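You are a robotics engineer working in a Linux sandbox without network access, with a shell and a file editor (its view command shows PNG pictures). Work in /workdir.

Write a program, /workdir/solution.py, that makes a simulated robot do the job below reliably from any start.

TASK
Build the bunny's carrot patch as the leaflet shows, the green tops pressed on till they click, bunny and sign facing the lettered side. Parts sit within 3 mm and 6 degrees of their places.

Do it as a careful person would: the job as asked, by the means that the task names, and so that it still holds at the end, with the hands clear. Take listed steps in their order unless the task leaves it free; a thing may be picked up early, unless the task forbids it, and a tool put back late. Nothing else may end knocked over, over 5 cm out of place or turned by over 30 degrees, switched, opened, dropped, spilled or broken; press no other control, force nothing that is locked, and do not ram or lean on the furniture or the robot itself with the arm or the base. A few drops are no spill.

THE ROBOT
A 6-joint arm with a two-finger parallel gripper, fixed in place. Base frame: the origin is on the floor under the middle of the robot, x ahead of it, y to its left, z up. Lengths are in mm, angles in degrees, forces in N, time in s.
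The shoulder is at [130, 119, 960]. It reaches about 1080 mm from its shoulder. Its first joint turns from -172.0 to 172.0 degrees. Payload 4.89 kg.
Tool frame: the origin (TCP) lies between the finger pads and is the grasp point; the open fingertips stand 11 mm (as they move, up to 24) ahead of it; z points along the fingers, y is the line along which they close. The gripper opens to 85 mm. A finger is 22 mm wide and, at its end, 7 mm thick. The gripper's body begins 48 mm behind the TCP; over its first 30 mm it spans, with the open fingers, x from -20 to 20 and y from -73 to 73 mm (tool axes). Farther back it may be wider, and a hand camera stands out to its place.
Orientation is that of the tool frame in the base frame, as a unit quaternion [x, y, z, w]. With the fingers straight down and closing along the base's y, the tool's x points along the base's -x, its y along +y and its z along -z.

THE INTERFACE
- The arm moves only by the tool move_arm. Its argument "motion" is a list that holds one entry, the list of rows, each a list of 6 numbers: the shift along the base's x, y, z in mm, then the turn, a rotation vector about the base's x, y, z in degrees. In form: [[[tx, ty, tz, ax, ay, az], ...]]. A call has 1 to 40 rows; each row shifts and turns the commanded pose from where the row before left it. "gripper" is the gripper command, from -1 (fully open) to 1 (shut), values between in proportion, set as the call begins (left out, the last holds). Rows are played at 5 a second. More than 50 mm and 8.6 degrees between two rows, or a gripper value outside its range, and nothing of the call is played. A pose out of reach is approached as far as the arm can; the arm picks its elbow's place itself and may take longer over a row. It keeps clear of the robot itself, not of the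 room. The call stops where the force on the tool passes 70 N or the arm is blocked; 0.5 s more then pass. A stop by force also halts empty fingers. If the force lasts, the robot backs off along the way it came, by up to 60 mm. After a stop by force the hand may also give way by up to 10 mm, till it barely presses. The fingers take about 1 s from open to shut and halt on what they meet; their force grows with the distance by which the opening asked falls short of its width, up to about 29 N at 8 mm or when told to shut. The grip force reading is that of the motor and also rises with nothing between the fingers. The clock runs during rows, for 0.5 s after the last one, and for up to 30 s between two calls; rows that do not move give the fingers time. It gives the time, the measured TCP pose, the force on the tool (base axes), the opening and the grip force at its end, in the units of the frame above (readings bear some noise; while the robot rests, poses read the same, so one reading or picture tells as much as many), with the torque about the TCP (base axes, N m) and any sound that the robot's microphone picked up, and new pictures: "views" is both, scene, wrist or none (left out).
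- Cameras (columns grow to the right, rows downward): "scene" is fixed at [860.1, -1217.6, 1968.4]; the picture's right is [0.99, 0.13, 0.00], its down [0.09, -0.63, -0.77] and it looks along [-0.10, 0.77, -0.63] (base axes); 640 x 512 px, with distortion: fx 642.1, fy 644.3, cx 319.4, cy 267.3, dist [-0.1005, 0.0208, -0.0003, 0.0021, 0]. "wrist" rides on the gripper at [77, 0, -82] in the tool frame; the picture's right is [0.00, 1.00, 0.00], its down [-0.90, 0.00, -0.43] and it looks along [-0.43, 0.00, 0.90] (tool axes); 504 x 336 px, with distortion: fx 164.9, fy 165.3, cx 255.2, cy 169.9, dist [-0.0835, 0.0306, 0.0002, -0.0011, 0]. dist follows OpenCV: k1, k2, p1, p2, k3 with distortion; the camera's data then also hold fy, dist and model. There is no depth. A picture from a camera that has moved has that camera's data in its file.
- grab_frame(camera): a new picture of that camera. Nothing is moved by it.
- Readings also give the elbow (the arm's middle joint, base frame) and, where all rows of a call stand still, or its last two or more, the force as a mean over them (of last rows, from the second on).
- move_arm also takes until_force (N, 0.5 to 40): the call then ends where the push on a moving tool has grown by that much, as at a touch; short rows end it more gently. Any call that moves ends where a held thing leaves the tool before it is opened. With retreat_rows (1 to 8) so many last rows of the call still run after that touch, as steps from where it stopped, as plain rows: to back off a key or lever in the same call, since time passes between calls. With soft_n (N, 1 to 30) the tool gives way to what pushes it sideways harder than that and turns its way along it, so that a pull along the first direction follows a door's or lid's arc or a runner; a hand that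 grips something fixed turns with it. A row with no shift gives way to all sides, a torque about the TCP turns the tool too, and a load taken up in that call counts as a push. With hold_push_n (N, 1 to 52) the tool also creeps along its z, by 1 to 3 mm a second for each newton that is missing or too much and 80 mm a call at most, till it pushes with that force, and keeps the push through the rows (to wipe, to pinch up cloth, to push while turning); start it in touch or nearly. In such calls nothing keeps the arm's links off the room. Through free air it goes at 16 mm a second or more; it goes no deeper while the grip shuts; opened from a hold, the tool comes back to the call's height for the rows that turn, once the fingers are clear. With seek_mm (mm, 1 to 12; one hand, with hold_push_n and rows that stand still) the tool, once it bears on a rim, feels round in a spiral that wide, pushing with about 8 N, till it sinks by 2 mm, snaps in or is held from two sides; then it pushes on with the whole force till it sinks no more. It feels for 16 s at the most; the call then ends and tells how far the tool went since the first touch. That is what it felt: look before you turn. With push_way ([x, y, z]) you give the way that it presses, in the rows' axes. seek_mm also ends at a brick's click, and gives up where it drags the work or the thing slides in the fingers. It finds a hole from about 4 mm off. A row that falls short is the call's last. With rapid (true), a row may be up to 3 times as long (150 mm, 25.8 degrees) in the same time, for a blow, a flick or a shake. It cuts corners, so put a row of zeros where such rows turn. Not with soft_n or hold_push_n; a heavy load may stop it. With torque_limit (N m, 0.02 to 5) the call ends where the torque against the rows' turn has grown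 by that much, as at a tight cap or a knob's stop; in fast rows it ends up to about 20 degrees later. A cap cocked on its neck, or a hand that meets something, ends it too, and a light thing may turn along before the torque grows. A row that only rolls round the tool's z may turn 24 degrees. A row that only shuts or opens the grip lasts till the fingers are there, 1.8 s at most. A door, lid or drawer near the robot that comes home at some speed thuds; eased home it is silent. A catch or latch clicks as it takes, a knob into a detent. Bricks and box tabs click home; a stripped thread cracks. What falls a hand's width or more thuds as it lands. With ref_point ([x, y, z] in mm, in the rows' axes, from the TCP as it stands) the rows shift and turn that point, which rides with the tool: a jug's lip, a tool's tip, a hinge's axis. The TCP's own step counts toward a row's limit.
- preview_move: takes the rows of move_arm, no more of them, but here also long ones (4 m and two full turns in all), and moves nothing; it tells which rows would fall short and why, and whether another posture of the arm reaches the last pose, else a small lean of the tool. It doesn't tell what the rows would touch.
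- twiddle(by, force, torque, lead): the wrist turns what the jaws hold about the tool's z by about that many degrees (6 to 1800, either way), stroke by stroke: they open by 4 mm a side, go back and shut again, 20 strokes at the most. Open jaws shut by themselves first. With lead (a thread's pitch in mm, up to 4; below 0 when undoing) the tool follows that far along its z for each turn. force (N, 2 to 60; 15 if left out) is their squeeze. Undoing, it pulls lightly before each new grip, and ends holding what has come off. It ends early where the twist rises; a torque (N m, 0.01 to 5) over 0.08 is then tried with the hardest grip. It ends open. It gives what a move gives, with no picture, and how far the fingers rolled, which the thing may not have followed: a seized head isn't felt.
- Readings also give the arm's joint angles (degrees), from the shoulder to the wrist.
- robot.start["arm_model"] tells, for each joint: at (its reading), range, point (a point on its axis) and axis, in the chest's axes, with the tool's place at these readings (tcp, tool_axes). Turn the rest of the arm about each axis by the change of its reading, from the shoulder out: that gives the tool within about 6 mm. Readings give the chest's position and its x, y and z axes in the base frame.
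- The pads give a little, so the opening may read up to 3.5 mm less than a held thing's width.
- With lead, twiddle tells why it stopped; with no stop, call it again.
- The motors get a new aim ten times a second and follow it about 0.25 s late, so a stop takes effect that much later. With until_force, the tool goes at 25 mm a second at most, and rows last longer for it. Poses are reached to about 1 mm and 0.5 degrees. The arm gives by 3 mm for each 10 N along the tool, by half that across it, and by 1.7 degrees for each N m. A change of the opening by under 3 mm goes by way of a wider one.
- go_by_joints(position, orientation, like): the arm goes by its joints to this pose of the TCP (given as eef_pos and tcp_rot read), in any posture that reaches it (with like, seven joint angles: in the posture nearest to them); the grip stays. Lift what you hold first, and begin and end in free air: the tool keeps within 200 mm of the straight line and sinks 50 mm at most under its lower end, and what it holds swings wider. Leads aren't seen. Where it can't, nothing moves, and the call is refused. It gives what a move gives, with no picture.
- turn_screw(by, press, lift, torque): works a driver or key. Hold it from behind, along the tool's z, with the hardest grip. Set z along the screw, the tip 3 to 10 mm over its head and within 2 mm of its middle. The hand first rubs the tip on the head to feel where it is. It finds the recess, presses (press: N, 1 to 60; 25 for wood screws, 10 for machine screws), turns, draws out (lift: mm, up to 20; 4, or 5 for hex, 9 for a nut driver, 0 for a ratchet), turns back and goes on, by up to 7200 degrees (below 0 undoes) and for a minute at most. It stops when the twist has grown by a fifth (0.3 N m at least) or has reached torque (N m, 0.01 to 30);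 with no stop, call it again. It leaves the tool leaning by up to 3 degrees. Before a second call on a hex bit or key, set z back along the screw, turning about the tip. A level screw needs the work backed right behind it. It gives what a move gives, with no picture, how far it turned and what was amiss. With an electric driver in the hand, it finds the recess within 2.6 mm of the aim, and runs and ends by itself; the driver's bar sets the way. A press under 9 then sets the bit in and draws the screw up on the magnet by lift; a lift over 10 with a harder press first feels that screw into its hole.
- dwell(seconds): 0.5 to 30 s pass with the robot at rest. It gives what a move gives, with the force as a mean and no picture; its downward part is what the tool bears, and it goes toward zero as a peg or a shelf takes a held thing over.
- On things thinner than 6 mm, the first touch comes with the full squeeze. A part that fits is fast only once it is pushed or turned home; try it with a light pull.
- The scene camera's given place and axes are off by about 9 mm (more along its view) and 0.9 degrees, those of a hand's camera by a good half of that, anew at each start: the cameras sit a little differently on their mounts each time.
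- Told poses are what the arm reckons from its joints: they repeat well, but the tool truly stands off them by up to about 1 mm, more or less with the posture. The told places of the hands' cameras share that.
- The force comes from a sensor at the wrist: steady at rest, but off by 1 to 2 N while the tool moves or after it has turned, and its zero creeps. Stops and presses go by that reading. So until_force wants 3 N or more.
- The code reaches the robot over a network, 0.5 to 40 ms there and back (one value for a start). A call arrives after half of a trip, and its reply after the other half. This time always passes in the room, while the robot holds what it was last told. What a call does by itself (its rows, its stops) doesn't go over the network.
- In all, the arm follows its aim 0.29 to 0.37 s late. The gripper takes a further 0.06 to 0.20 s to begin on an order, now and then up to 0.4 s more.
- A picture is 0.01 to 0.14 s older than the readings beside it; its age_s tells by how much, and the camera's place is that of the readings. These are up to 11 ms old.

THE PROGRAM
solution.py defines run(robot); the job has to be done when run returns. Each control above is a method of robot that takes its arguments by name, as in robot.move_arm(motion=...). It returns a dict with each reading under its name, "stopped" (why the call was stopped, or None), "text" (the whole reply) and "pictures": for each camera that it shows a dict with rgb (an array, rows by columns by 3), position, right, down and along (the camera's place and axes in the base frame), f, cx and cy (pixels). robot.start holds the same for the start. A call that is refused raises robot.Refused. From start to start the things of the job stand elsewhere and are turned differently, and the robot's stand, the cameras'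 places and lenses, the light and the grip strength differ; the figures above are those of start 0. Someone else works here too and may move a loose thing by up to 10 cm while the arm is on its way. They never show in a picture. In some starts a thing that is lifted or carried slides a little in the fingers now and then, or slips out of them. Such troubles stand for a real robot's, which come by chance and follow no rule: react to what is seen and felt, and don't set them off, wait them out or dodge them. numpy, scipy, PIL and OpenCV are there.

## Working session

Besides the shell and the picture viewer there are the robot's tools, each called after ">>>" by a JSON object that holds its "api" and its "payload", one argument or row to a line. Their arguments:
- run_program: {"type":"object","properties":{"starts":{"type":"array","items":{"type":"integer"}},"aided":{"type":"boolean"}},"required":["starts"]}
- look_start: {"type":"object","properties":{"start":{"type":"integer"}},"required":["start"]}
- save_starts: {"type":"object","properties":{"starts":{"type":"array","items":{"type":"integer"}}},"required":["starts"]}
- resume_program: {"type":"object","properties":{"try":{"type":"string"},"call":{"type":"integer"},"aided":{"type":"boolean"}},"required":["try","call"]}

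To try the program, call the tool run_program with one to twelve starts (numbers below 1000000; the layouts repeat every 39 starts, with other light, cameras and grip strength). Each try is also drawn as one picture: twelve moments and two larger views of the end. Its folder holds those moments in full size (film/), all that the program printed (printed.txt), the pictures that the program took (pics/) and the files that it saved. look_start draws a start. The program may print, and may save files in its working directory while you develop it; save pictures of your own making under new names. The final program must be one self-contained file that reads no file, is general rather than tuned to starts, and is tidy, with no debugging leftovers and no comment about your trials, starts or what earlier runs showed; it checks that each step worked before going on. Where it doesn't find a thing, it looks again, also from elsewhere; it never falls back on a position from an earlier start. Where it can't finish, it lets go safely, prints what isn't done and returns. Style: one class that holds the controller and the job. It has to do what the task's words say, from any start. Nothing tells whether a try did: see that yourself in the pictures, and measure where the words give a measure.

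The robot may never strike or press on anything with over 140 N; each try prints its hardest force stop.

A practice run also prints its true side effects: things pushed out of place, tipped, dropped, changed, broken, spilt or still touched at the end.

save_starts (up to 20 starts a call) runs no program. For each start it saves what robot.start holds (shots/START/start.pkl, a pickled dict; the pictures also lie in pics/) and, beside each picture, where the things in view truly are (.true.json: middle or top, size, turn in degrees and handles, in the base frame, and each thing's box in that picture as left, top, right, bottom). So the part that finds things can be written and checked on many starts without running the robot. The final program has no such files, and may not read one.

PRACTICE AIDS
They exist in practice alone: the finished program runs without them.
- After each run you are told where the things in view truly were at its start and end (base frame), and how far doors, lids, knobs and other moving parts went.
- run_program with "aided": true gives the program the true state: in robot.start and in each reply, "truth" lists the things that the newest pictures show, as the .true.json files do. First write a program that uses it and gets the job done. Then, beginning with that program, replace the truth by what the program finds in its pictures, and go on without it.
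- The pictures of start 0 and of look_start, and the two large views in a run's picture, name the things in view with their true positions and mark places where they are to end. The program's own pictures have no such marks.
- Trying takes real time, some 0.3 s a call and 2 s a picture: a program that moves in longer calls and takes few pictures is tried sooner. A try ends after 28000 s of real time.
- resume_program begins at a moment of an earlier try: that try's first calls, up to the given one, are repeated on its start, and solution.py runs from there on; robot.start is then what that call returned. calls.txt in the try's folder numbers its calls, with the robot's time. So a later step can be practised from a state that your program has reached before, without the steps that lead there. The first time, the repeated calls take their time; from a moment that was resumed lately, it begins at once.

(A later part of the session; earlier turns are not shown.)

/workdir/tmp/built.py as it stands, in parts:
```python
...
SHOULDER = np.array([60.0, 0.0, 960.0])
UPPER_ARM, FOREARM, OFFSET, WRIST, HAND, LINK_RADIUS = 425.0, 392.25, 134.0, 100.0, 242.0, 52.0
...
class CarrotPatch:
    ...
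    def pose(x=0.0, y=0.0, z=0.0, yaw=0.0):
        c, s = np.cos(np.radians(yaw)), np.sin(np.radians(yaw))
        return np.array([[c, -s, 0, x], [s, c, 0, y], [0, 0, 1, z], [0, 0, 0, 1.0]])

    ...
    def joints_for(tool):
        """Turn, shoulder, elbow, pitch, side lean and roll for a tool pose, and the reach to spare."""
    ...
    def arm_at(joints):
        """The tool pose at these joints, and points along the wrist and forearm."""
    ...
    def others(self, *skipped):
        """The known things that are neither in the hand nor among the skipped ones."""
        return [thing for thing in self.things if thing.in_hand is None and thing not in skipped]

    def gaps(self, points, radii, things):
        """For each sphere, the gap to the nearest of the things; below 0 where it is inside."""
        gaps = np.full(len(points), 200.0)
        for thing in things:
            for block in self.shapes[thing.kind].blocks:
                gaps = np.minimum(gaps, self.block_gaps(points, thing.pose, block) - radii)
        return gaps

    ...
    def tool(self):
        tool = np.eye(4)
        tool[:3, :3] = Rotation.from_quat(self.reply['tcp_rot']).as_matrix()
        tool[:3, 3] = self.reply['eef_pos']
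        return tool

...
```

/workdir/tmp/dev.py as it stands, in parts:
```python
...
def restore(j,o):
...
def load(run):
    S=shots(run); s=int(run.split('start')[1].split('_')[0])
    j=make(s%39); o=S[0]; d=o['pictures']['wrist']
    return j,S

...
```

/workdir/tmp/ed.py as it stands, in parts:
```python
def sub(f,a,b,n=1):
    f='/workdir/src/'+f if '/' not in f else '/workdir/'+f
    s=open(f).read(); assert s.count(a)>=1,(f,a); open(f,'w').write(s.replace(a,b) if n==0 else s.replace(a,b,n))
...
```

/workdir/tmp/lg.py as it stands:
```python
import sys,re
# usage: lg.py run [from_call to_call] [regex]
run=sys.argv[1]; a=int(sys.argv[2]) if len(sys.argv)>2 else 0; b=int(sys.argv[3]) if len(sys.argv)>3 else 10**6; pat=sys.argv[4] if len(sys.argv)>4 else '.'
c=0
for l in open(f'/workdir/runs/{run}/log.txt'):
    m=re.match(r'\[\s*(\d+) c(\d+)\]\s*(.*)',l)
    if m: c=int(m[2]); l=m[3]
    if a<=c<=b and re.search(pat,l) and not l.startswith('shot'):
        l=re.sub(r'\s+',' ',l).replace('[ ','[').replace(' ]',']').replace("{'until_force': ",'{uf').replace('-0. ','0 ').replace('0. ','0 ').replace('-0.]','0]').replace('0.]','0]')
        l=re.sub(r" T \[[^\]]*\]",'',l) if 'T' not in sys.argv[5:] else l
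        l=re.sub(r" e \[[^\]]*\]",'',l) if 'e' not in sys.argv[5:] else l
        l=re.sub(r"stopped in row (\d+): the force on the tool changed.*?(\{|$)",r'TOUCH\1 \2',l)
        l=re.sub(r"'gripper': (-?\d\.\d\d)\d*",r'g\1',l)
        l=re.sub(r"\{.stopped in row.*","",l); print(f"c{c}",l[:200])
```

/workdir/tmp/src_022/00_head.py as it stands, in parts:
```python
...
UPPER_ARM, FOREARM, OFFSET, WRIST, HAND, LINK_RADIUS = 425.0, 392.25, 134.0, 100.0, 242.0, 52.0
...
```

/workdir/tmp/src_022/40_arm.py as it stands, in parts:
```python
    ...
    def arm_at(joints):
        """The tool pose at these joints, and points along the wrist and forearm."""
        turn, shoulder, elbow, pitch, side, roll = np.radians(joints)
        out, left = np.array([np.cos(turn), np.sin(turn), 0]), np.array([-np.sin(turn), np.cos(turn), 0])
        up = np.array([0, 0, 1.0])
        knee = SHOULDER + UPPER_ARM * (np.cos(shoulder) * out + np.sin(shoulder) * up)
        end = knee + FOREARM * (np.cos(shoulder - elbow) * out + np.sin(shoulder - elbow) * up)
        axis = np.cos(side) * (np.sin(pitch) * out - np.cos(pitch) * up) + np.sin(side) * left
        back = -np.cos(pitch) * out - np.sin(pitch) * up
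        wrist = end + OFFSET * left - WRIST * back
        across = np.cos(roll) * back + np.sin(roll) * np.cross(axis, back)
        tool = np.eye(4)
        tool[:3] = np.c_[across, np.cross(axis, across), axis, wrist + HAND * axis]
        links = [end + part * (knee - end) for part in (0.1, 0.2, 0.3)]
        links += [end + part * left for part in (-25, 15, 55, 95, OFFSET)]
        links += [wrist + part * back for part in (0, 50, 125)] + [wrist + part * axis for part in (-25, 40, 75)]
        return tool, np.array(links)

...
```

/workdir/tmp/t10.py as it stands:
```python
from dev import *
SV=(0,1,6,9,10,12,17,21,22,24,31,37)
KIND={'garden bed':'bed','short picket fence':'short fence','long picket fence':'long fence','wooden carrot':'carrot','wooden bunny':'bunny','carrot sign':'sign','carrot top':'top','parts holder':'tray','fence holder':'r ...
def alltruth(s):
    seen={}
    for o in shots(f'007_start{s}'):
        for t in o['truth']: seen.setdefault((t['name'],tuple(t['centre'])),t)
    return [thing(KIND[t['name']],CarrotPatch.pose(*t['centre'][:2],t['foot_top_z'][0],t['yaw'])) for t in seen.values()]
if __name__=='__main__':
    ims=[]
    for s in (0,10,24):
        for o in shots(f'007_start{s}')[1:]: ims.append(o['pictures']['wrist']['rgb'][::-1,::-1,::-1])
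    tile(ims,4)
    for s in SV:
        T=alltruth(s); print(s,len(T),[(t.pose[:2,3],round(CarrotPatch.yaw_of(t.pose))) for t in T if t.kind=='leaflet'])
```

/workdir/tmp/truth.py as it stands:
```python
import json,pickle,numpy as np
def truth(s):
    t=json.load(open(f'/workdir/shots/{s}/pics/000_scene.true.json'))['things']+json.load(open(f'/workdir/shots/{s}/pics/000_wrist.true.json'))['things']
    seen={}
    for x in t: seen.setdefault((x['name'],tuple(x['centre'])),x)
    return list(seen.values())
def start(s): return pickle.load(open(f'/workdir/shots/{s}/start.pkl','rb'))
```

```bash
cd /workdir && cat tmp/dev.py | head -60; python3 tmp/lg.py 022_start49 225 245 . | cut -c1-260
```

```text
import sys,glob,pickle,types,numpy as np,cv2
sys.path.insert(0,'/workdir/tmp')
from truth import *
np.set_printoptions(precision=2,suppress=True,linewidth=170)
src=''.join(open(f).read() for f in sorted(glob.glob('/workdir/src/*.py')))
open('/workdir/tmp/built.py','w').write(src)
import built as M
from built import *
def make(s): return CarrotPatch(types.SimpleNamespace(start=start(s)))
def thing(kind,pose,in_hand=None): return Record(kind=kind,pose=pose,in_hand=in_hand,holder=None,done=False)
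def shots(run):
    f=open(f"/workdir/runs/{run}/shots.pkl","rb"); out=[]
    while True:
        try: o=pickle.load(f)
        except EOFError: return out
        if isinstance(o,list): return o
        out.append(o)
def overlay(j,view,things,k=3,gain=1.3,hand=False,crop=None):
    im=cv2.resize(np.clip(view.rgb[...,::-1]*gain,0,255).astype(np.uint8),None,fx=k,fy=k,interpolation=cv2.INTER_CUBIC)
    allp=[]
    if hand:
        for b in j.finger_solids(view.width):
            h=b.hull
            for f,c in enumerate(h.simplices):
                for q,o in enumerate(h.neighbors[f]):
                    if h.equations[f,:3]@h.equations[o,:3]<0.999:
                        a,c2=h.points[np.delete(c,q)]
                        for u in j.project(view,j.apply(view.tool,np.linspace(a,c2,30))):
                            cv2.circle(im,(int((u[0]+.5)*k),int((u[1]+.5)*k)),0,(255,200,0),-1)
    for t in things:
        e=j.visible_edges(view,t)
        if not len(e): continue
        _,uv,n,_,_=j.edge_geometry(view,t,e); m,s=j.find_edges(view,uv,n,e[:,12:15],1.2); allp.append(uv)
        for u,a,b in zip(uv,m,s):
            cv2.circle(im,(int((u[0]+.5)*k),int((u[1]+.5)*k)),1 if k>2 else 0,(0,255,0) if abs(a)<.7 and b>.3 else (0,0,255),-1)
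    if crop:
        c=(np.vstack(allp).min(0)+np.vstack(allp).max(0))/2*k if allp else np.array(im.shape[1::-1])/2
        x0=int(np.clip(c[0]-crop[0]/2,0,im.shape[1]-crop[0])); y0=int(np.clip(c[1]-crop[1]/2,0,im.shape[0]-crop[1]))
        im=im[y0:y0+crop[1],x0:x0+crop[0]]
    return cv2.rotate(im,cv2.ROTATE_180)
def tile(ims,n,path='/workdir/tmp/a.png'):
    ims=list(ims)
    while len(ims)%n: ims.append(ims[0]*0)
    cv2.imwrite(path,np.vstack([np.hstack(ims[i:i+n]) for i in range(0,len(ims),n)]))

def restore(j,o):
    st=o['state']; j.mount=st['mount']; j.table=st['table']; j.green=st['green']; j.reply=o
    j.things=[Record(**t) for t in st['things']]
    for t in j.things:
        t.pose=t.pose.copy(); t.seats=[]
        t.grasp=getattr(t,'grasp',None)
        if isinstance(t.grasp,dict): t.grasp=Record(**t.grasp)
        if t.holder is not None: t.holder=j.things[t.holder]
        if t.kind in('bed','rack','tray','leaflet'): setattr(j,t.kind,t)
    j.held=next((t for t in j.things if t.in_hand is not None),None)
def load(run):
    S=shots(run); s=int(run.split('start')[1].split('_')[0])
    j=make(s%39); o=S[0]; d=o['pictures']['wrist']
    return j,S

c225 > best_fit bunny
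c225 fit bunny [91, 90, 89, 88] sup 0.72 amt 255 d [-0.1 0 0.4 0 0.1 0] vs [-0.8 -0.4 -2.5] yaw 179.5 tilt 90.0/89
c225 fit bunny [91, 90, 89, 88] sup 0.73 amt 255 d [-0.5 0 0 0 0.2 0] vs [-0.8 -0.4 -2.5] yaw 179.5 tilt 90.0/89
c225 fit bunny [91, 90, 89, 88] sup 0.31 amt 259 d [0.5 0 0.3 0 -0.2 0] vs [-1.8 3.5 -2.5] yaw -6.9 tilt 90.0/89
c225 fit bunny [91, 90, 89, 88] sup 0.31 amt 259 d [3.3 0 0.3 0 -6.2 0] vs [-1.8 3.5 -2.5] yaw -6.9 tilt 90.0/89
c225 = 0.67
c225 FOUND bunny None [829. -596.] z 740-754 vs [-0.8 -0.4 -2.5] yaw 179.5 tilt 90.0/89
c225 > find_front bunny
c226 move t503 15 -> [807.5, -488.7, 921.5] err [0.5 -0.1 -0.2 -0.3 0.2 0] F [0.3, -2.9, 0.8] w 0.0 36.0 
c227 fit bunny [92] sup 0.75 0.72 amt 54 d [0.1 0 0 0 0 0] vs [-0.8 -0.3 -2.5] yaw 179.5 tilt 90.0/89
c227 > front_shown bunny
c227 = 0.0
c228 move t506 14 -> [793.6, -506.5, 921.6] err [-0.3 0.4 -0.1 0.1 0.2 0] F [-1.1, -1.2, 0.7] w 0.0 36.5 
c229 fit bunny [93] sup 0.00 0.00 amt 0 d [0 0 0 0 0 0] vs [-0.8 -0.3 -2.5] yaw 179.5 tilt 90.0/89
c229 > front_shown bunny
c229 = 0.0
c230 move t509 12 -> [805.0, -490.1, 921.7] err [-0.2 0.5 0 -0.2 0.1 -0.1] F [0.3, -2.6, 1.1] w 0.0 35.8 
c231 fit bunny [94] sup 0.70 0.71 amt 42 d [-0.2 0 0.2 0 0 0] vs [-0.6 -0.4 -2.5] yaw 179.5 tilt 90.0/89
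c231 > front_shown bunny
c231 = 0.0
c232 move t512 10 -> [795.8, -502.9, 921.8] err [-0.2 0.6 0.1 -0.1 0.2 0.3] F [-0.6, -1.8, 0.2] w 0.0 36.1 
c233 fit bunny [95] sup 0.00 0.00 amt 0 d [0 0 0 0 0 0] vs [-0.6 -0.4 -2.5] yaw 179.5 tilt 90.0/89
c233 > front_shown bunny
c233 = 0.0
c233 plan bunny [830 -596.] -> table 70 
c233 plan bunny [830 -596.] -> table 70 
c233 plan bunny [830 -596.] -> table 70 
c233 plan bunny [830 -596.] -> table 70 
c233 plan bunny [830 -596.] -> table 70 
c233 plan bunny [830 -596.] -> table 70 
c233 plan bunny [830 -596.] -> table 70 
c233 plan bunny [830 -596.] -> table 70 
c233 > dislodge bunny
c233 plan bunny [830 -596.] -> pinch 38 (np.float64(27.691922974880924), array([-2., 16., -17.]), 56)
c233 > take bunny
c234 move t523 20 -> [781.6, -615.3, 921.7] err [-0.3 -0.3 0.2 0.2 -0.1 0.1] F [1.3, -1.1, 0.5] w 0.0 35.8 
c235 move t524 1 {g0.18} -> [781.6, -615.3, 921.7] err [-0.3 -0.3 0.2 0.2 -0.1 0.1] F [1.3, -1.3, 0.3] w 34.8 0.0 
c236 fit bunny [96] sup 0.82 0.82 amt 102 d [0 0 0.5 0 0.1 0] vs [-0.1 -0.2 -2.4] yaw 179.6 tilt 90.0/89
c236 watch tray 0.00 0
c236 watch carrot 0.00 0
c236 watch carrot 0.00 0
c236 watch bunny 0.81 102
c237 move t526 6 -> [782.3, -614.8, 786.2] err [-0.1 0.1 -0.2 0.2 -0.1 0] F [1.1, -0.8, 0.4] w 34.8 0.0 
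c238 fit bunny [97] sup 0.69 0.70 amt 150 d [0 0 0.3 0 0 0] vs [0.1 0 -2.4] yaw 179.6 tilt 90.0/89
c239 move t529 11 {uf6} -> [816.3, -603.7, 773.2] err [1.3 -1.7 10.3 -0.6 -0.5 0.1] F [-0.4, -0.4, 0.0] w 34.8 0.0 {'the forearm leant on something, up to 40 N': '', 'hardest press of base, trunk or arm so
c240 move t530 1 {g0.18} -> [816.4, -603.7, 773.3] err [0.1 0 0.1 0 0 0] F [-0.3, -0.6, -0.2] w 34.8 0.0 {'the forearm leant on something, up to 40 N': '', 'hardest press of base, trunk or arm so far': '40
c241 move t532 6 -> [782.7, -615.0, 786.1] err [-1.1 1.3 -10.5 0.6 0.4 0] F [0.3, -0.4, -0.1] w 34.8 0.1 {'the forearm leant on something, up to 40 N': '', 'hardest press of base, trunk or arm so far': '40
c241 ! TROUBLE the bunny is not where it was
c241 > find_again bunny
c241 SEARCH bunny first shot 98
c242 move t536 19 -> [782.9, -461.9, 983.4] err [-0.9 0.3 0.3 0.2 0 -0.1] F [-3.8, 0.4, 0.1] w 34.8 0.1 {'hardest press of base, trunk or arm so far': '40 N'}
c244 move t540 16 -> [820.6, -520.3, 983.4] err [0 0.5 0.3 -0.1 0 0.1] F [-2.4, -0.5, -0.6] w 34.8 0.0 {'hardest press of base, trunk or arm so far': '40 N'}
```

```bash
cd /workdir/tmp && cat > t65.py <<'E'
from dev import *
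j,S=load('022_start49')
o=S[97]; restore(j,o)
print([k for k in o.keys()])
T=j.tool(); print(T, o.get('joint angles'), o.get('elbow'))
T[:3,3]=(816.3,-603.7,773.2)
q=j.joints_for(T)[0]; print(q)
_,L=j.arm_at(q)
turn,sh,el=np.radians(q[:3]); out=np.array([np.cos(turn),np.sin(turn),0]); knee=SHOULDER+UPPER_ARM*(np.cos(sh)*out+np.sin(sh)*np.array([0,0,1])); print('knee',knee)
for p in L:
    g=[(round(j.gaps(p[None],LINK_RADIUS,[t])[0]),t.kind) for t in j.others()]
    print(p,round(p[2]-LINK_RADIUS-740),min(g))
for x in o['truth']: print(x['name'],x['centre'],x.get('size'))
for t in j.things: print(t.kind,t.pose[:3,3])
E
python3 t65.py
```

```text
['stopped', 'text', 'clock', 'eef_pos', 'tcp_rot', 'wrist_force', 'mean force', 'wrist_torque', 'width', 'grip_force', 'joint angles', 'elbow', "joints allow a turn about the tool's z of", 'chest position', 'chest axes', 'truth', 'pictures', 'taken', 'state', 'call']
[[   0.53    0.36    0.77  782.3 ]
 [   0.18   -0.93    0.31 -614.8 ]
 [   0.83   -0.02   -0.56  786.2 ]
 [   0.      0.      0.      1.  ]] [-60.9, 74.8, 0.0, 40.6, 126.1, 34.7, 104.4] [265.0, -355.0, 1071.2]
[-58.65  10.64  33.76  13.92  54.83 108.24]
knee [ 277.3  -356.72 1038.48]
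[ 446.21 -633.99  899.85] 108 (30, 'carrot')
[ 427.44 -603.18  915.25] 123 (59, 'carrot')
[ 408.67 -572.37  930.65] 139 (72, 'bed')
[ 443.63 -677.8   884.44] 92 (13, 'carrot')
[ 477.79 -656.99  884.44] 92 (15, 'carrot')
[ 511.95 -636.18  884.44] 92 (25, 'top')
[ 546.11 -615.37  884.44] 92 (22, 'top')
[ 579.41 -595.08  884.44] 92 (31, 'top')
[ 629.91 -677.97  908.5 ] 117 (77, 'top')
[ 604.66 -636.53  896.47] 104 (53, 'top')
[ 566.79 -574.36  878.43] 86 (22, 'bed')
[ 610.66 -685.65  922.48] 130 (77, 'top')
[ 660.72 -665.7   886.14] 94 (71, 'tray')
[ 687.68 -654.95  866.57] 75 (51, 'tray')
garden bed [537.0, -419.0, 783.0] [226.0, 158.0, 86.0]
short picket fence [537.0, -320.0, 796.0] [122.0, 6.0, 52.0]
short picket fence [537.0, -520.0, 796.0] [122.0, 6.0, 52.0]
long picket fence [603.0, -420.0, 796.0] [190.0, 6.0, 52.0]
long picket fence [642.0, -74.0, 772.0] [190.0, 6.0, 52.0]
wooden carrot [712.0, -516.0, 781.0] [27.0, 27.0, 82.0]
wooden carrot [679.0, -517.0, 751.0] [27.0, 27.0, 82.0]
wooden carrot [453.0, -661.0, 781.0] [27.0, 27.0, 82.0]
wooden bunny [893.0, -577.0, 749.0] [46.0, 14.0, 131.0]
carrot sign [564.0, -378.0, 813.0] [58.0, 8.0, 130.0]
carrot top [536.0, -618.0, 787.0] [22.0, 23.0, 47.0]
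carrot top [536.0, -680.0, 787.0] [22.0, 23.0, 47.0]
carrot top [536.0, -742.0, 787.0] [22.0, 23.0, 47.0]
parts holder [606.0, -680.0, 756.0] [190.0, 210.0, 33.0]
leaflet [871.0, -343.0, 873.0] [420.0, 193.0, 265.0]
bed [ 536.98 -419.9   739.98]
leaflet [ 871.38 -342.99  739.54]
rack [ 582.89 -120.33  739.31]
tray [ 605.44 -679.84  739.21]
short fence [ 537.04 -319.9   769.98]
short fence [ 536.93 -519.9   769.98]
long fence [ 602.98 -419.93  769.98]
long fence [642.22 -74.45 745.31]
top [ 536.16 -617.04  763.21]
top [ 535.45 -679.04  763.21]
top [ 534.74 -741.04  763.21]
sign [ 563.01 -377.91  747.98]
carrot [ 452.86 -660.79  739.54]
carrot [ 696.97 -505.09  747.62]
carrot [ 711.6  -515.73  739.54]
bunny [ 830.08 -595.86  746.57]
```

```bash
cd /workdir && ls runs/022_start49/film | head -20; cat > tmp/t66.py <<'E'
from dev import *
j,S=load('022_start49')
for k in (97,98,99,100,len(S)-1):
    print(k,S[k]['call'],[(x['name'][-6:],x['centre'],x['tilt']) for x in S[k]['truth'] if x['centre'][1]<-600])
E
cd tmp; python3 t66.py; tail -30 ../runs/022_start49/printed.txt | cut -c1-250
```

```text
00_0s.png
01_54s.png
02_83s.png
03_120s.png
04_162s.png
05_231s.png
06_305s.png
07_439s.png
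08_557s.png
09_845s.png
10_989s.png
11_1156s.png
97 238 [('carrot', [453.0, -661.0, 781.0], 0), ('ot top', [536.0, -618.0, 787.0], 0), ('ot top', [536.0, -680.0, 787.0], 0), ('ot top', [536.0, -742.0, 787.0], 0), ('holder', [606.0, -680.0, 756.0], 0)]
98 243 [('carrot', [453.0, -661.0, 781.0], 0), ('ot top', [536.0, -618.0, 787.0], 0), ('ot top', [536.0, -680.0, 787.0], 0), ('ot top', [536.0, -742.0, 787.0], 0), ('holder', [606.0, -680.0, 756.0], 0)]
99 245 [('carrot', [453.0, -661.0, 781.0], 0), ('ot top', [536.0, -618.0, 787.0], 0), ('ot top', [536.0, -680.0, 787.0], 0), ('ot top', [536.0, -742.0, 787.0], 0), ('holder', [606.0, -680.0, 756.0], 0)]
100 247 [('carrot', [453.0, -661.0, 781.0], 0), ('ot top', [536.0, -618.0, 787.0], 0), ('ot top', [536.0, -680.0, 787.0], 0), ('ot top', [536.0, -742.0, 787.0], 0), ('holder', [606.0, -680.0, 756.0], 0)]
198 499 []
++23-2++++2+
```

View /workdir/runs/022_start49/film.png

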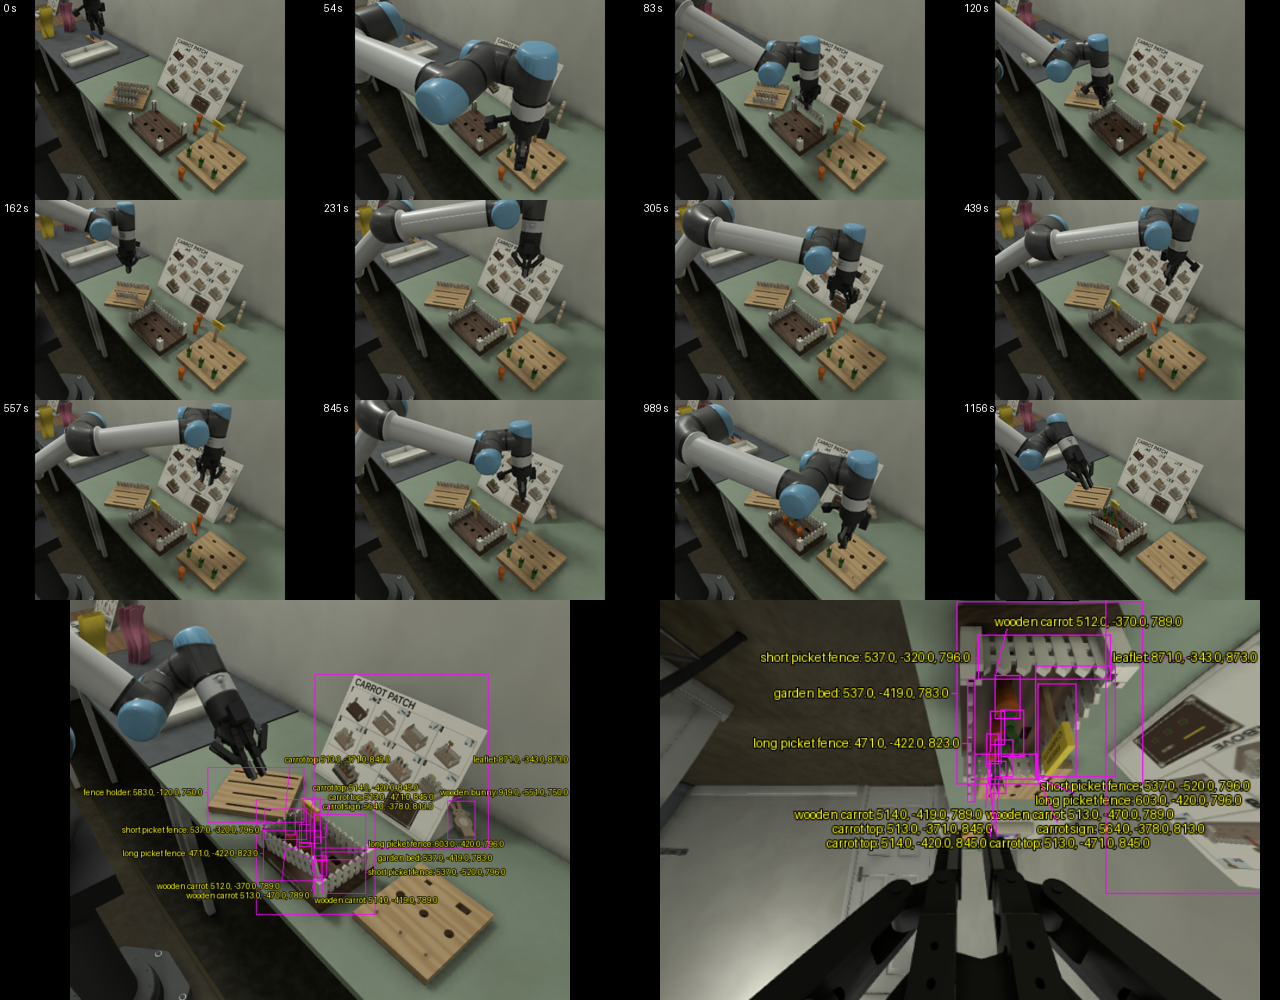

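```bash
cd /workdir/tmp && cat t50.py; grep -n "LINK_RADIUS" ../src/*.py
```

```text
from world import *
import time
def patch(j):
    def bare(thing,spots):
        x0=j.bed.pose[0,3]-150; p=np.array(spots)
        return (p[:,0]>min(x0,400)+50)&(p[:,0]<950)&(p[:,1]>-800)&(p[:,1]<550)
    j.bare=bare
def desc(g): return '' if g is None else f"w{g.width:.0f} z{(g.tool@np.array([0,0,12,1]))[2]:.0f} l{np.degrees(np.arccos(min(1,-g.tool[2,2]))):.0f}"
def chain(j,t,seat):
    out=[]
    for _ in range(5):
        for target in itertools.chain([seat],j.rests(t,[seat])):
            g,c=j.plan(t,target)
            if g is not None: break
        else:
            t.pose,t.holder=j.seat_pose(seat,seat.places[0]),seat.holder; return out+['FAIL']
        p=j.best_place(t,g.in_hand,g,target)[0]
        t.pose,t.holder,t.depth=j.seat_pose(target,p),target.holder,target.depth
        out.append(f"{getattr(target.holder,'kind','table')[:4]}({c:.0f} {desc(g)}{' s%d'%p.short if p.short else ''})")
        if target is seat: return out
    return out+['LOOP']
if __name__=='__main__':
  for s in map(int,sys.argv[1:]):
    j=world(s); patch(j); line=[]; t0=time.time()
    for kind,seat in j.steps():
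        if not [p for p in j.unplaced() if p.kind==kind]: continue
        t=j.handiest(kind,seat)
        r=chain(j,t,seat)
        if len(r)>1 or 'FAIL' in r[0] or int(r[0].split('(')[1].split()[0])>22: line.append(kind[:2]+':'+'>'.join(r))
    print(s,*line,flush=True)
../src/00_head.py:61:UPPER_ARM, FOREARM, OFFSET, WRIST, HAND, LINK_RADIUS = 425.0, 392.25, 134.0, 100.0, 242.0, 52.0
../src/40_arm.py:69:            radii += [spheres[:, 3], np.full(len(links), LINK_RADIUS)]
```

```bash
cd /workdir/tmp && export OMP_NUM_THREADS=1 OPENBLAS_NUM_THREADS=1 && (timeout 280 python3 t50.py $(seq 0 2 38) > p0.txt 2>&1 & sleep 3; timeout 280 python3 t50.py $(seq 1 2 38) > p1.txt 2>&1; wait); cat p0.txt p1.txt | sort -n > pa.txt; sed -i 's/100.0, 242.0, 52.0/100.0, 242.0, 66.0/' ../src/00_head.py;  (timeout 280 python3 t50.py $(seq 0 2 38) > p0.txt 2>&1 & sleep 3; timeout 280 python3 t50.py $(seq 1 2 38) > p1.txt 2>&1; wait); cat p0.txt p1.txt | sort -n > pb.txt; wc -l pa.txt pb.txt; diff pa.txt pb.txt; grep -c . pb.txt; grep FAIL pb.txt
```

```text
  9 pa.txt
  9 pb.txt
 18 total
9
```

```bash
cd /workdir/tmp && cat pa.txt | cut -c1-200
```

```text
0 lo:bed(40 w6 z38 l16 s5)
1 lo:bed(40 w6 z38 l16 s5)
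2 lo:bed(40 w6 z38 l16 s5)
3 lo:bed(40 w6 z38 l16 s5)
4 lo:bed(40 w6 z38 l16 s5)
5 lo:bed(40 w6 z38 l16 s5)
6 lo:bed(40 w6 z38 l16 s5)
7 lo:bed(40 w6 z38 l16 s5)
8 lo:bed(40 w6 z38 l16 s5)
```

```bash
cd /workdir/tmp && ps aux --sort=-%cpu | head -5 | cut -c1-160; time python3 t50.py 10; cat world.py
```

```text
USER       PID %CPU %MEM    VSZ   RSS TTY      STAT START   TIME COMMAND
root         1  0.3  0.3  67268 14848 ?        S<Ll Dec22   2:47 /process_api --firecracker-init --addr 0.0.0.0:2024 --max-ws-buffer-size 32768 --block-local-co
root      7548  0.3  0.0      0     0 ?        I    04:36   0:38 [kdamond.0]
root        51  0.0  0.0      0     0 ?        S    Dec22   0:42 [kswapd0]
10 bu:bed(49 w13 z116 l40) lo:bed(40 w6 z38 l16 s5)
from dev import *
from t10 import KIND,SV,alltruth
def world(s):
    j=make(s); T=[thing(KIND[t['name']],j.pose(*t['centre'][:2],t['foot_top_z'][0],t['yaw'])) for t in truth(s)]
    if s in SV: T=alltruth(s)+T
    def all_(k):
        out=[]
        for t in T:
            if t.kind==k and all(np.linalg.norm(t.pose[:2,3]-o[:2,3])>10 for o in out): out.append(t.pose)
        return out
    j.bed=j.new_thing('bed',all_('bed')[0])
    L=all_('leaflet')
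    if L: j.leaflet=j.new_thing('leaflet',L[0])
    elif s not in (0,30):
        far=max([t.pose[0,3] for t in T if t.kind in('carrot','bunny')])
        xy={10:(872,-344),3:(836,-446),21:(937,-257)}.get(s,(max(j.bed.pose[0,3]+260,far+30),j.bed.pose[1,3]))
        j.leaflet=j.new_thing('leaflet',j.pose(*xy,740,-90))
    lf=all_('long fence'); sf=all_('short fence'); m=(lf[0][:3,3]+lf[1][:3,3])/2; yaw=j.yaw_of(lf[0])
    R=j.pose(m[0],m[1],740,yaw)
    if j.apply(np.linalg.inv(R),sf[0][:3,3])[1]>0: R=R@j.pose(yaw=180)
    j.rack=j.new_thing('rack',R@j.pose(0,-50))
    for y,k in RACK_SLOTS: j.new_thing(k,j.rack.pose@j.pose(0,y,6),j.rack,14)
    tp=all_('top'); sg=all_('sign')
    tr=all_('tray')
    if not tr:
        if sg: tr=[sg[0]@j.pose(45,-70,-6)]
        else: tr=[j.pose(*np.mean([p[:2,3] for p in tp],0),740,j.yaw_of(tp[0]))@j.pose(0,70)]
    j.tray=j.new_thing('tray',tr[0])
    for x,y in TRAY_PEGS: j.new_thing('top',j.tray.pose@j.pose(x,y,24),j.tray,9)
    j.new_thing('sign',j.tray.pose@j.pose(*TRAY_SIGN,6),j.tray,18)
    for k in('carrot','bunny'):
        for p in all_(k): j.new_thing(k,p)
    return j
real	1m1.193s
user	1m1.423s
sys	0m0.036s
```

```bash
cd /workdir/tmp && export OMP_NUM_THREADS=1 OPENBLAS_NUM_THREADS=1 && (python3 t50.py $(seq 10 2 38) > p0.txt 2>&1 & sleep 3; python3 t50.py $(seq 9 2 38) > p1.txt 2>&1; wait); cat p0.txt p1.txt | sort -n | sed 's/lo:bed(40 w6 z38 l16 s5)//'
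```

```text
Still running in the background as job /tmp/bash_jobs.1000/e2346f3b010d (pid 5570).
```

```bash
cat /tmp/bash_jobs.1000/e2346f3b010d/stdout
```

```text
9 
10 bu:bed(49 w13 z116 l40) 
11 
12 
13 ca:bed(39 w26 z56 l32) 
14 
15 
16 
17 
18 
19 
20 ca:FAIL 
21 ca:bed(25 w26 z56 l32) 
22 
23 bu:bed(32 w13 z116 l32) 
24 ca:bed(26 w26 z56 l32) 
25 bu:bed(23 w34 z85 l40) 
26 
27 
28 
29 
30 
31 
32 
33 ca:bed(25 w26 z56 l32) 
34 
35 
36 ca:FAIL 
37 
38 
```

```bash
cd /workdir/tmp && export OMP_NUM_THREADS=1 OPENBLAS_NUM_THREADS=1 && sed -i 's/100.0, 242.0, 66.0/100.0, 242.0, 52.0/' ../src/00_head.py; (python3 t50.py 20 10 23 > p0.txt 2>&1 & sleep 3; python3 t50.py 36 13 25 > p1.txt 2>&1; wait); cat p0.txt p1.txt | sort -n | sed 's/lo:bed(40 w6 z38 l16 s5)//'; ls -d ../runs/*_start20 ../runs/*_start36 ../runs/*_start59 ../runs/*_start75 ../runs/*_start98 2>/dev/null
```

```text
10 bu:bed(49 w13 z116 l40) 
13 ca:bed(39 w26 z56 l32) 
20 ca:FAIL 
23 bu:bed(32 w13 z116 l32) 
25 bu:bed(23 w34 z85 l40) 
36 ca:tabl(40 w26 z56 l56)>bed(6 w26 z56 l8) 
../runs/014_start20
../runs/016_start20
../runs/018_start36
../runs/022_start75
```

```bash
cd /workdir/tmp && export OMP_NUM_THREADS=1 OPENBLAS_NUM_THREADS=1 && python3 - <<'E'
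from ed import *
sub('00_head.py','UPPER_ARM, FOREARM, OFFSET, WRIST, HAND, LINK_RADIUS = 425.0, 392.25, 134.0, 100.0, 242.0, 52.0','UPPER_ARM, FOREARM, OFFSET, WRIST, HAND = 425.0, 392.25, 134.0, 100.0, 242.0\nLINK_RADII = (68.0,) * 5 + (52.0,) * 9')
sub('40_arm.py','np.full(len(links), LINK_RADIUS)','LINK_RADII')
sub('40_arm.py','points along the wrist and forearm','points along the forearm and wrist')
E
(python3 t50.py 10 23 > p0.txt 2>&1 & sleep 3; python3 t50.py 36 13 > p1.txt 2>&1; wait); cat p0.txt p1.txt | sort -n | sed 's/lo:bed(40 w6 z38 l16 s5)//'; python3 sm.py 018_start36 | cut -c1-200 | head -30;  python3 sm.py 016_start20 | cut -c1-200 | head -30
```

```text
10 bu:bed(49 w13 z116 l40) 
13 ca:bed(39 w26 z56 l32) 
23 bu:bed(32 w13 z116 l32) 
36 ca:tabl(40 w26 z56 l56)>bed(6 w26 z56 l8) 
```

```bash
cd /workdir && ls tmp/tails; cat tmp/tails/stats.py tmp/tails/final.py; cat tmp/tails/dbg.py | cut -c1-220
```

```text
arm.py
dbg.py
drops.py
final.py
full.py
moved.py
stats.py
survey.py
class Stat(Dbg):
    res=''
    def install(s,kind,seat):
        s.nsearch=0
        try: super().install(kind,seat); s.res+=str(s.nsearch) if s.nsearch else '+'
        except Trouble: s.res+='-'; raise
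        except Exception: s.log(traceback.format_exc()); s.res+='E'; raise
def run(robot):
    j=Stat(robot)
    try: j.work()
    except Exception: j.log(traceback.format_exc()); print('EXC',traceback.format_exc()[-120:])
    print(j.res); j.look()


def run(robot):
    CarrotPatch(robot).work()

import pickle,time,traceback
KIND={'garden bed':'bed','short picket fence':'short fence','long picket fence':'long fence','wooden carrot':'carrot','wooden bunny':'bunny','carrot sign':'sign','carrot top':'top','parts holder':'tray','fence holder':'r
np.set_printoptions(precision=2,suppress=True,linewidth=200)
class Dbg(CarrotPatch):
    def __init__(s,robot):
        s.logf=open('log.txt','w'); s.nshot=0; s.truth={}; s.ncall=0; s.t0=time.time(); s.shotf=open('shots.pkl','wb'); s.depth=0
        super().__init__(robot)
    wrap=staticmethod(lambda a:(a+180.)%360-180)
    def log(s,*a): print(f'[{time.time()-s.t0:4.0f} c{s.ncall}]','  '*s.depth,*a,file=s.logf,flush=True)
    def state(s):
        ix={id(t):k for k,t in enumerate(s.things)}
        return dict(mount=s.mount.copy(),table=s.table,green=s.green,things=[{**t.__dict__,'pose':t.pose.copy(),'holder':ix.get(id(t.holder)),'seats':[],'grasp':t.grasp and dict(vars(t.grasp))} for t in s.things])
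    def look(s):
        o=s.robot.grab_frame(camera='wrist'); s.ncall+=1
        if 'truth' in o: s.truth=o['truth']
        pickle.dump({**s.reply,**o,'state':s.state(),'call':s.ncall},s.shotf); s.shotf.flush()
        v=s.make_view(o); v.n=s.nshot; s.nshot+=1; s.log('shot',v.n); return v
    def play(s,rows,**k):
        t0=s.command; s.ncall+=1
        try: r=super().play(rows,**k)
        except Missing as e: s.log('DROP',e.thing.kind,s.reply['eef_pos'],s.reply['stopped'],len(rows),k,'t',s.reply['clock']); raise
        o=s.reply
        g=t0.copy()
        for w in rows: g[:3,3]+=w[:3]; g[:3,:3]=s.twist(turn=w[3:])[:3,:3]@g[:3,:3]
        err=s.row(g,s.tool())
        extra={a:b for a,b in o.items() if a not in('stopped','text','clock','eef_pos','tcp_rot','wrist_force','wrist_torque','width','grip_force','joint angles','elbow','chest position','chest axes','pictures','truth','
        s.log('move',f"t{o['clock']:.0f}",len(rows),k or '','->',o['eef_pos'],'err',err.round(1),'F',o['wrist_force'],'T',o['wrist_torque'],'w',o['width'],o['grip_force'],r or '',extra or ''); return r
    def vs_truth(s,t,pose=None):
        pose=t.pose if pose is None else pose
        c=s.apply(pose,(0,0,s.shapes[t.kind].high[2]/2)); T=[x for x in s.truth if KIND.get(x['name'])==t.kind]
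        if not T: return ''
        x=min(T,key=lambda x:np.linalg.norm(np.array(x['centre'])-c))
        return f"vs {(c-x['centre']).round(1)} yaw {s.wrap(s.yaw_of(pose)-x['yaw']):.1f} tilt {np.degrees(np.arccos(np.clip(pose[2,2],-1,1))):.1f}/{x['tilt']}"
    def fit(s,views,t,*a,**k):
        before=(t.pose if t.in_hand is None else t.in_hand).copy()
        r=super().fit(views,t,*a,**k); after=t.pose if t.in_hand is None else t.in_hand
        if views: s.log('fit',t.kind,'(held)'*(t.in_hand is not None),[getattr(v,'n',-1) for v in views],f'sup {r.support:.2f} amt {r.amount:.0f} d',s.untwist(np.linalg.inv(before)@after).round(1),s.vs_truth(t,s.pose_in(
    def refit(s,views,t,*a,**k):
        if t.in_hand is not None: s.sups=[]; r=super().refit(views,t,*a,**k); s.log('hfit',*s.sups); return r
        before=t.pose.copy(); s.sups=[]; r=super().refit(views,t,*a,**k)
        s.log('fit',t.kind,[getattr(v,'n',-1) for v in views],'sup',*s.sups,f'amt {r.amount:.0f} d',s.untwist(np.linalg.inv(before)@t.pose).round(1),s.vs_truth(t)); return r
    sups=[]
    def track_held(s,view):
        t=s.held; b=t.in_hand.copy(); tr=s.vs_truth(t,view.tool@b); r=super().track_held(view)
        s.log('held',t.kind,view.n,'MOVED'*int(r),'d',s.untwist(np.linalg.inv(b)@t.in_hand).round(1),'before',tr,'after',s.vs_truth(t,view.tool@t.in_hand)); return r
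    def refine(s,views,t,spread,*a,**k):
        r=super().refine(views,t,spread,*a,**k)
        s.sups=s.sups+[f'{r.support:.2f}']
        if k.get('reaches')==(3,1.5): s.log('watch',t.kind,f'{r.support:.2f} {r.amount:.0f}')
        return r
    def slides(s,*a):
        s.quiet=True; r=super().slides(*a); s.quiet=False; return r
    quiet=False
    def plan_drag(s,t,sh):
        r=super().plan_drag(t,sh); s.log('DRAG',t.kind,'from',t.pose[:2,3].round(),'by',r[1][:2].round(),r[0][:3,3].round(),r[0][2,:3]); return r
    def plan(s,t,seat,grasps=None):
        g,c=super().plan(t,seat,grasps)
        if not s.quiet: s.log('plan',t.kind,t.pose[:2,3].round(),'->',('pinch' if grasps is not None else 'none') if seat is None else getattr(seat.holder,'kind','table'),f'{c:.0f}','' if g is None else (g.width,g.tool[:
        return g,c
    def lower(s,seat,place,offset):
        r=super().lower(seat,place,offset); s.log('lower',s.held.kind,offset.round(1),'short',place.short,r[0],f'{r[1]:.1f}'); return r
    def search(s,t):
        s.nsearch=getattr(s,'nsearch',0)+1; s.log('SEARCH',t.kind,'first shot',s.nshot)
        super().search(t); z=s.apply(t.pose,s.shapes[t.kind].edges[:,:3])[:,2]
        s.log('FOUND',t.kind,getattr(t.holder,'kind',None),t.pose[:2,3].round(),f'z {z.min():.0f}-{z.max():.0f}',s.vs_truth(t))
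def traced(name):
    f=getattr(CarrotPatch,name)
    def g(s,*a,**k):
        s.log('>',name,*[getattr(x,'kind',x) for x in a if hasattr(x,'kind') or isinstance(x,str)]); s.depth+=1
        try:
            r=f(s,*a,**k)
            if isinstance(r,(bool,str,float,np.bool_)): s.log('=',round(r,2) if isinstance(r,float) else r)
            return r
        except Trouble as e:
            if not hasattr(e,'told'): e.told=1; s.log('! TROUBLE',e)
            raise
        finally: s.depth-=1
    setattr(Dbg,name,g)
for name in 'find_bed_and_leaflet calibrate find_holders find_loose_parts locate install take set_down find_again check_seated find_front front_shown press_on release inspect best_fit drag lay_down put_down withdraw disl
    if hasattr(CarrotPatch,name): traced(name)
```

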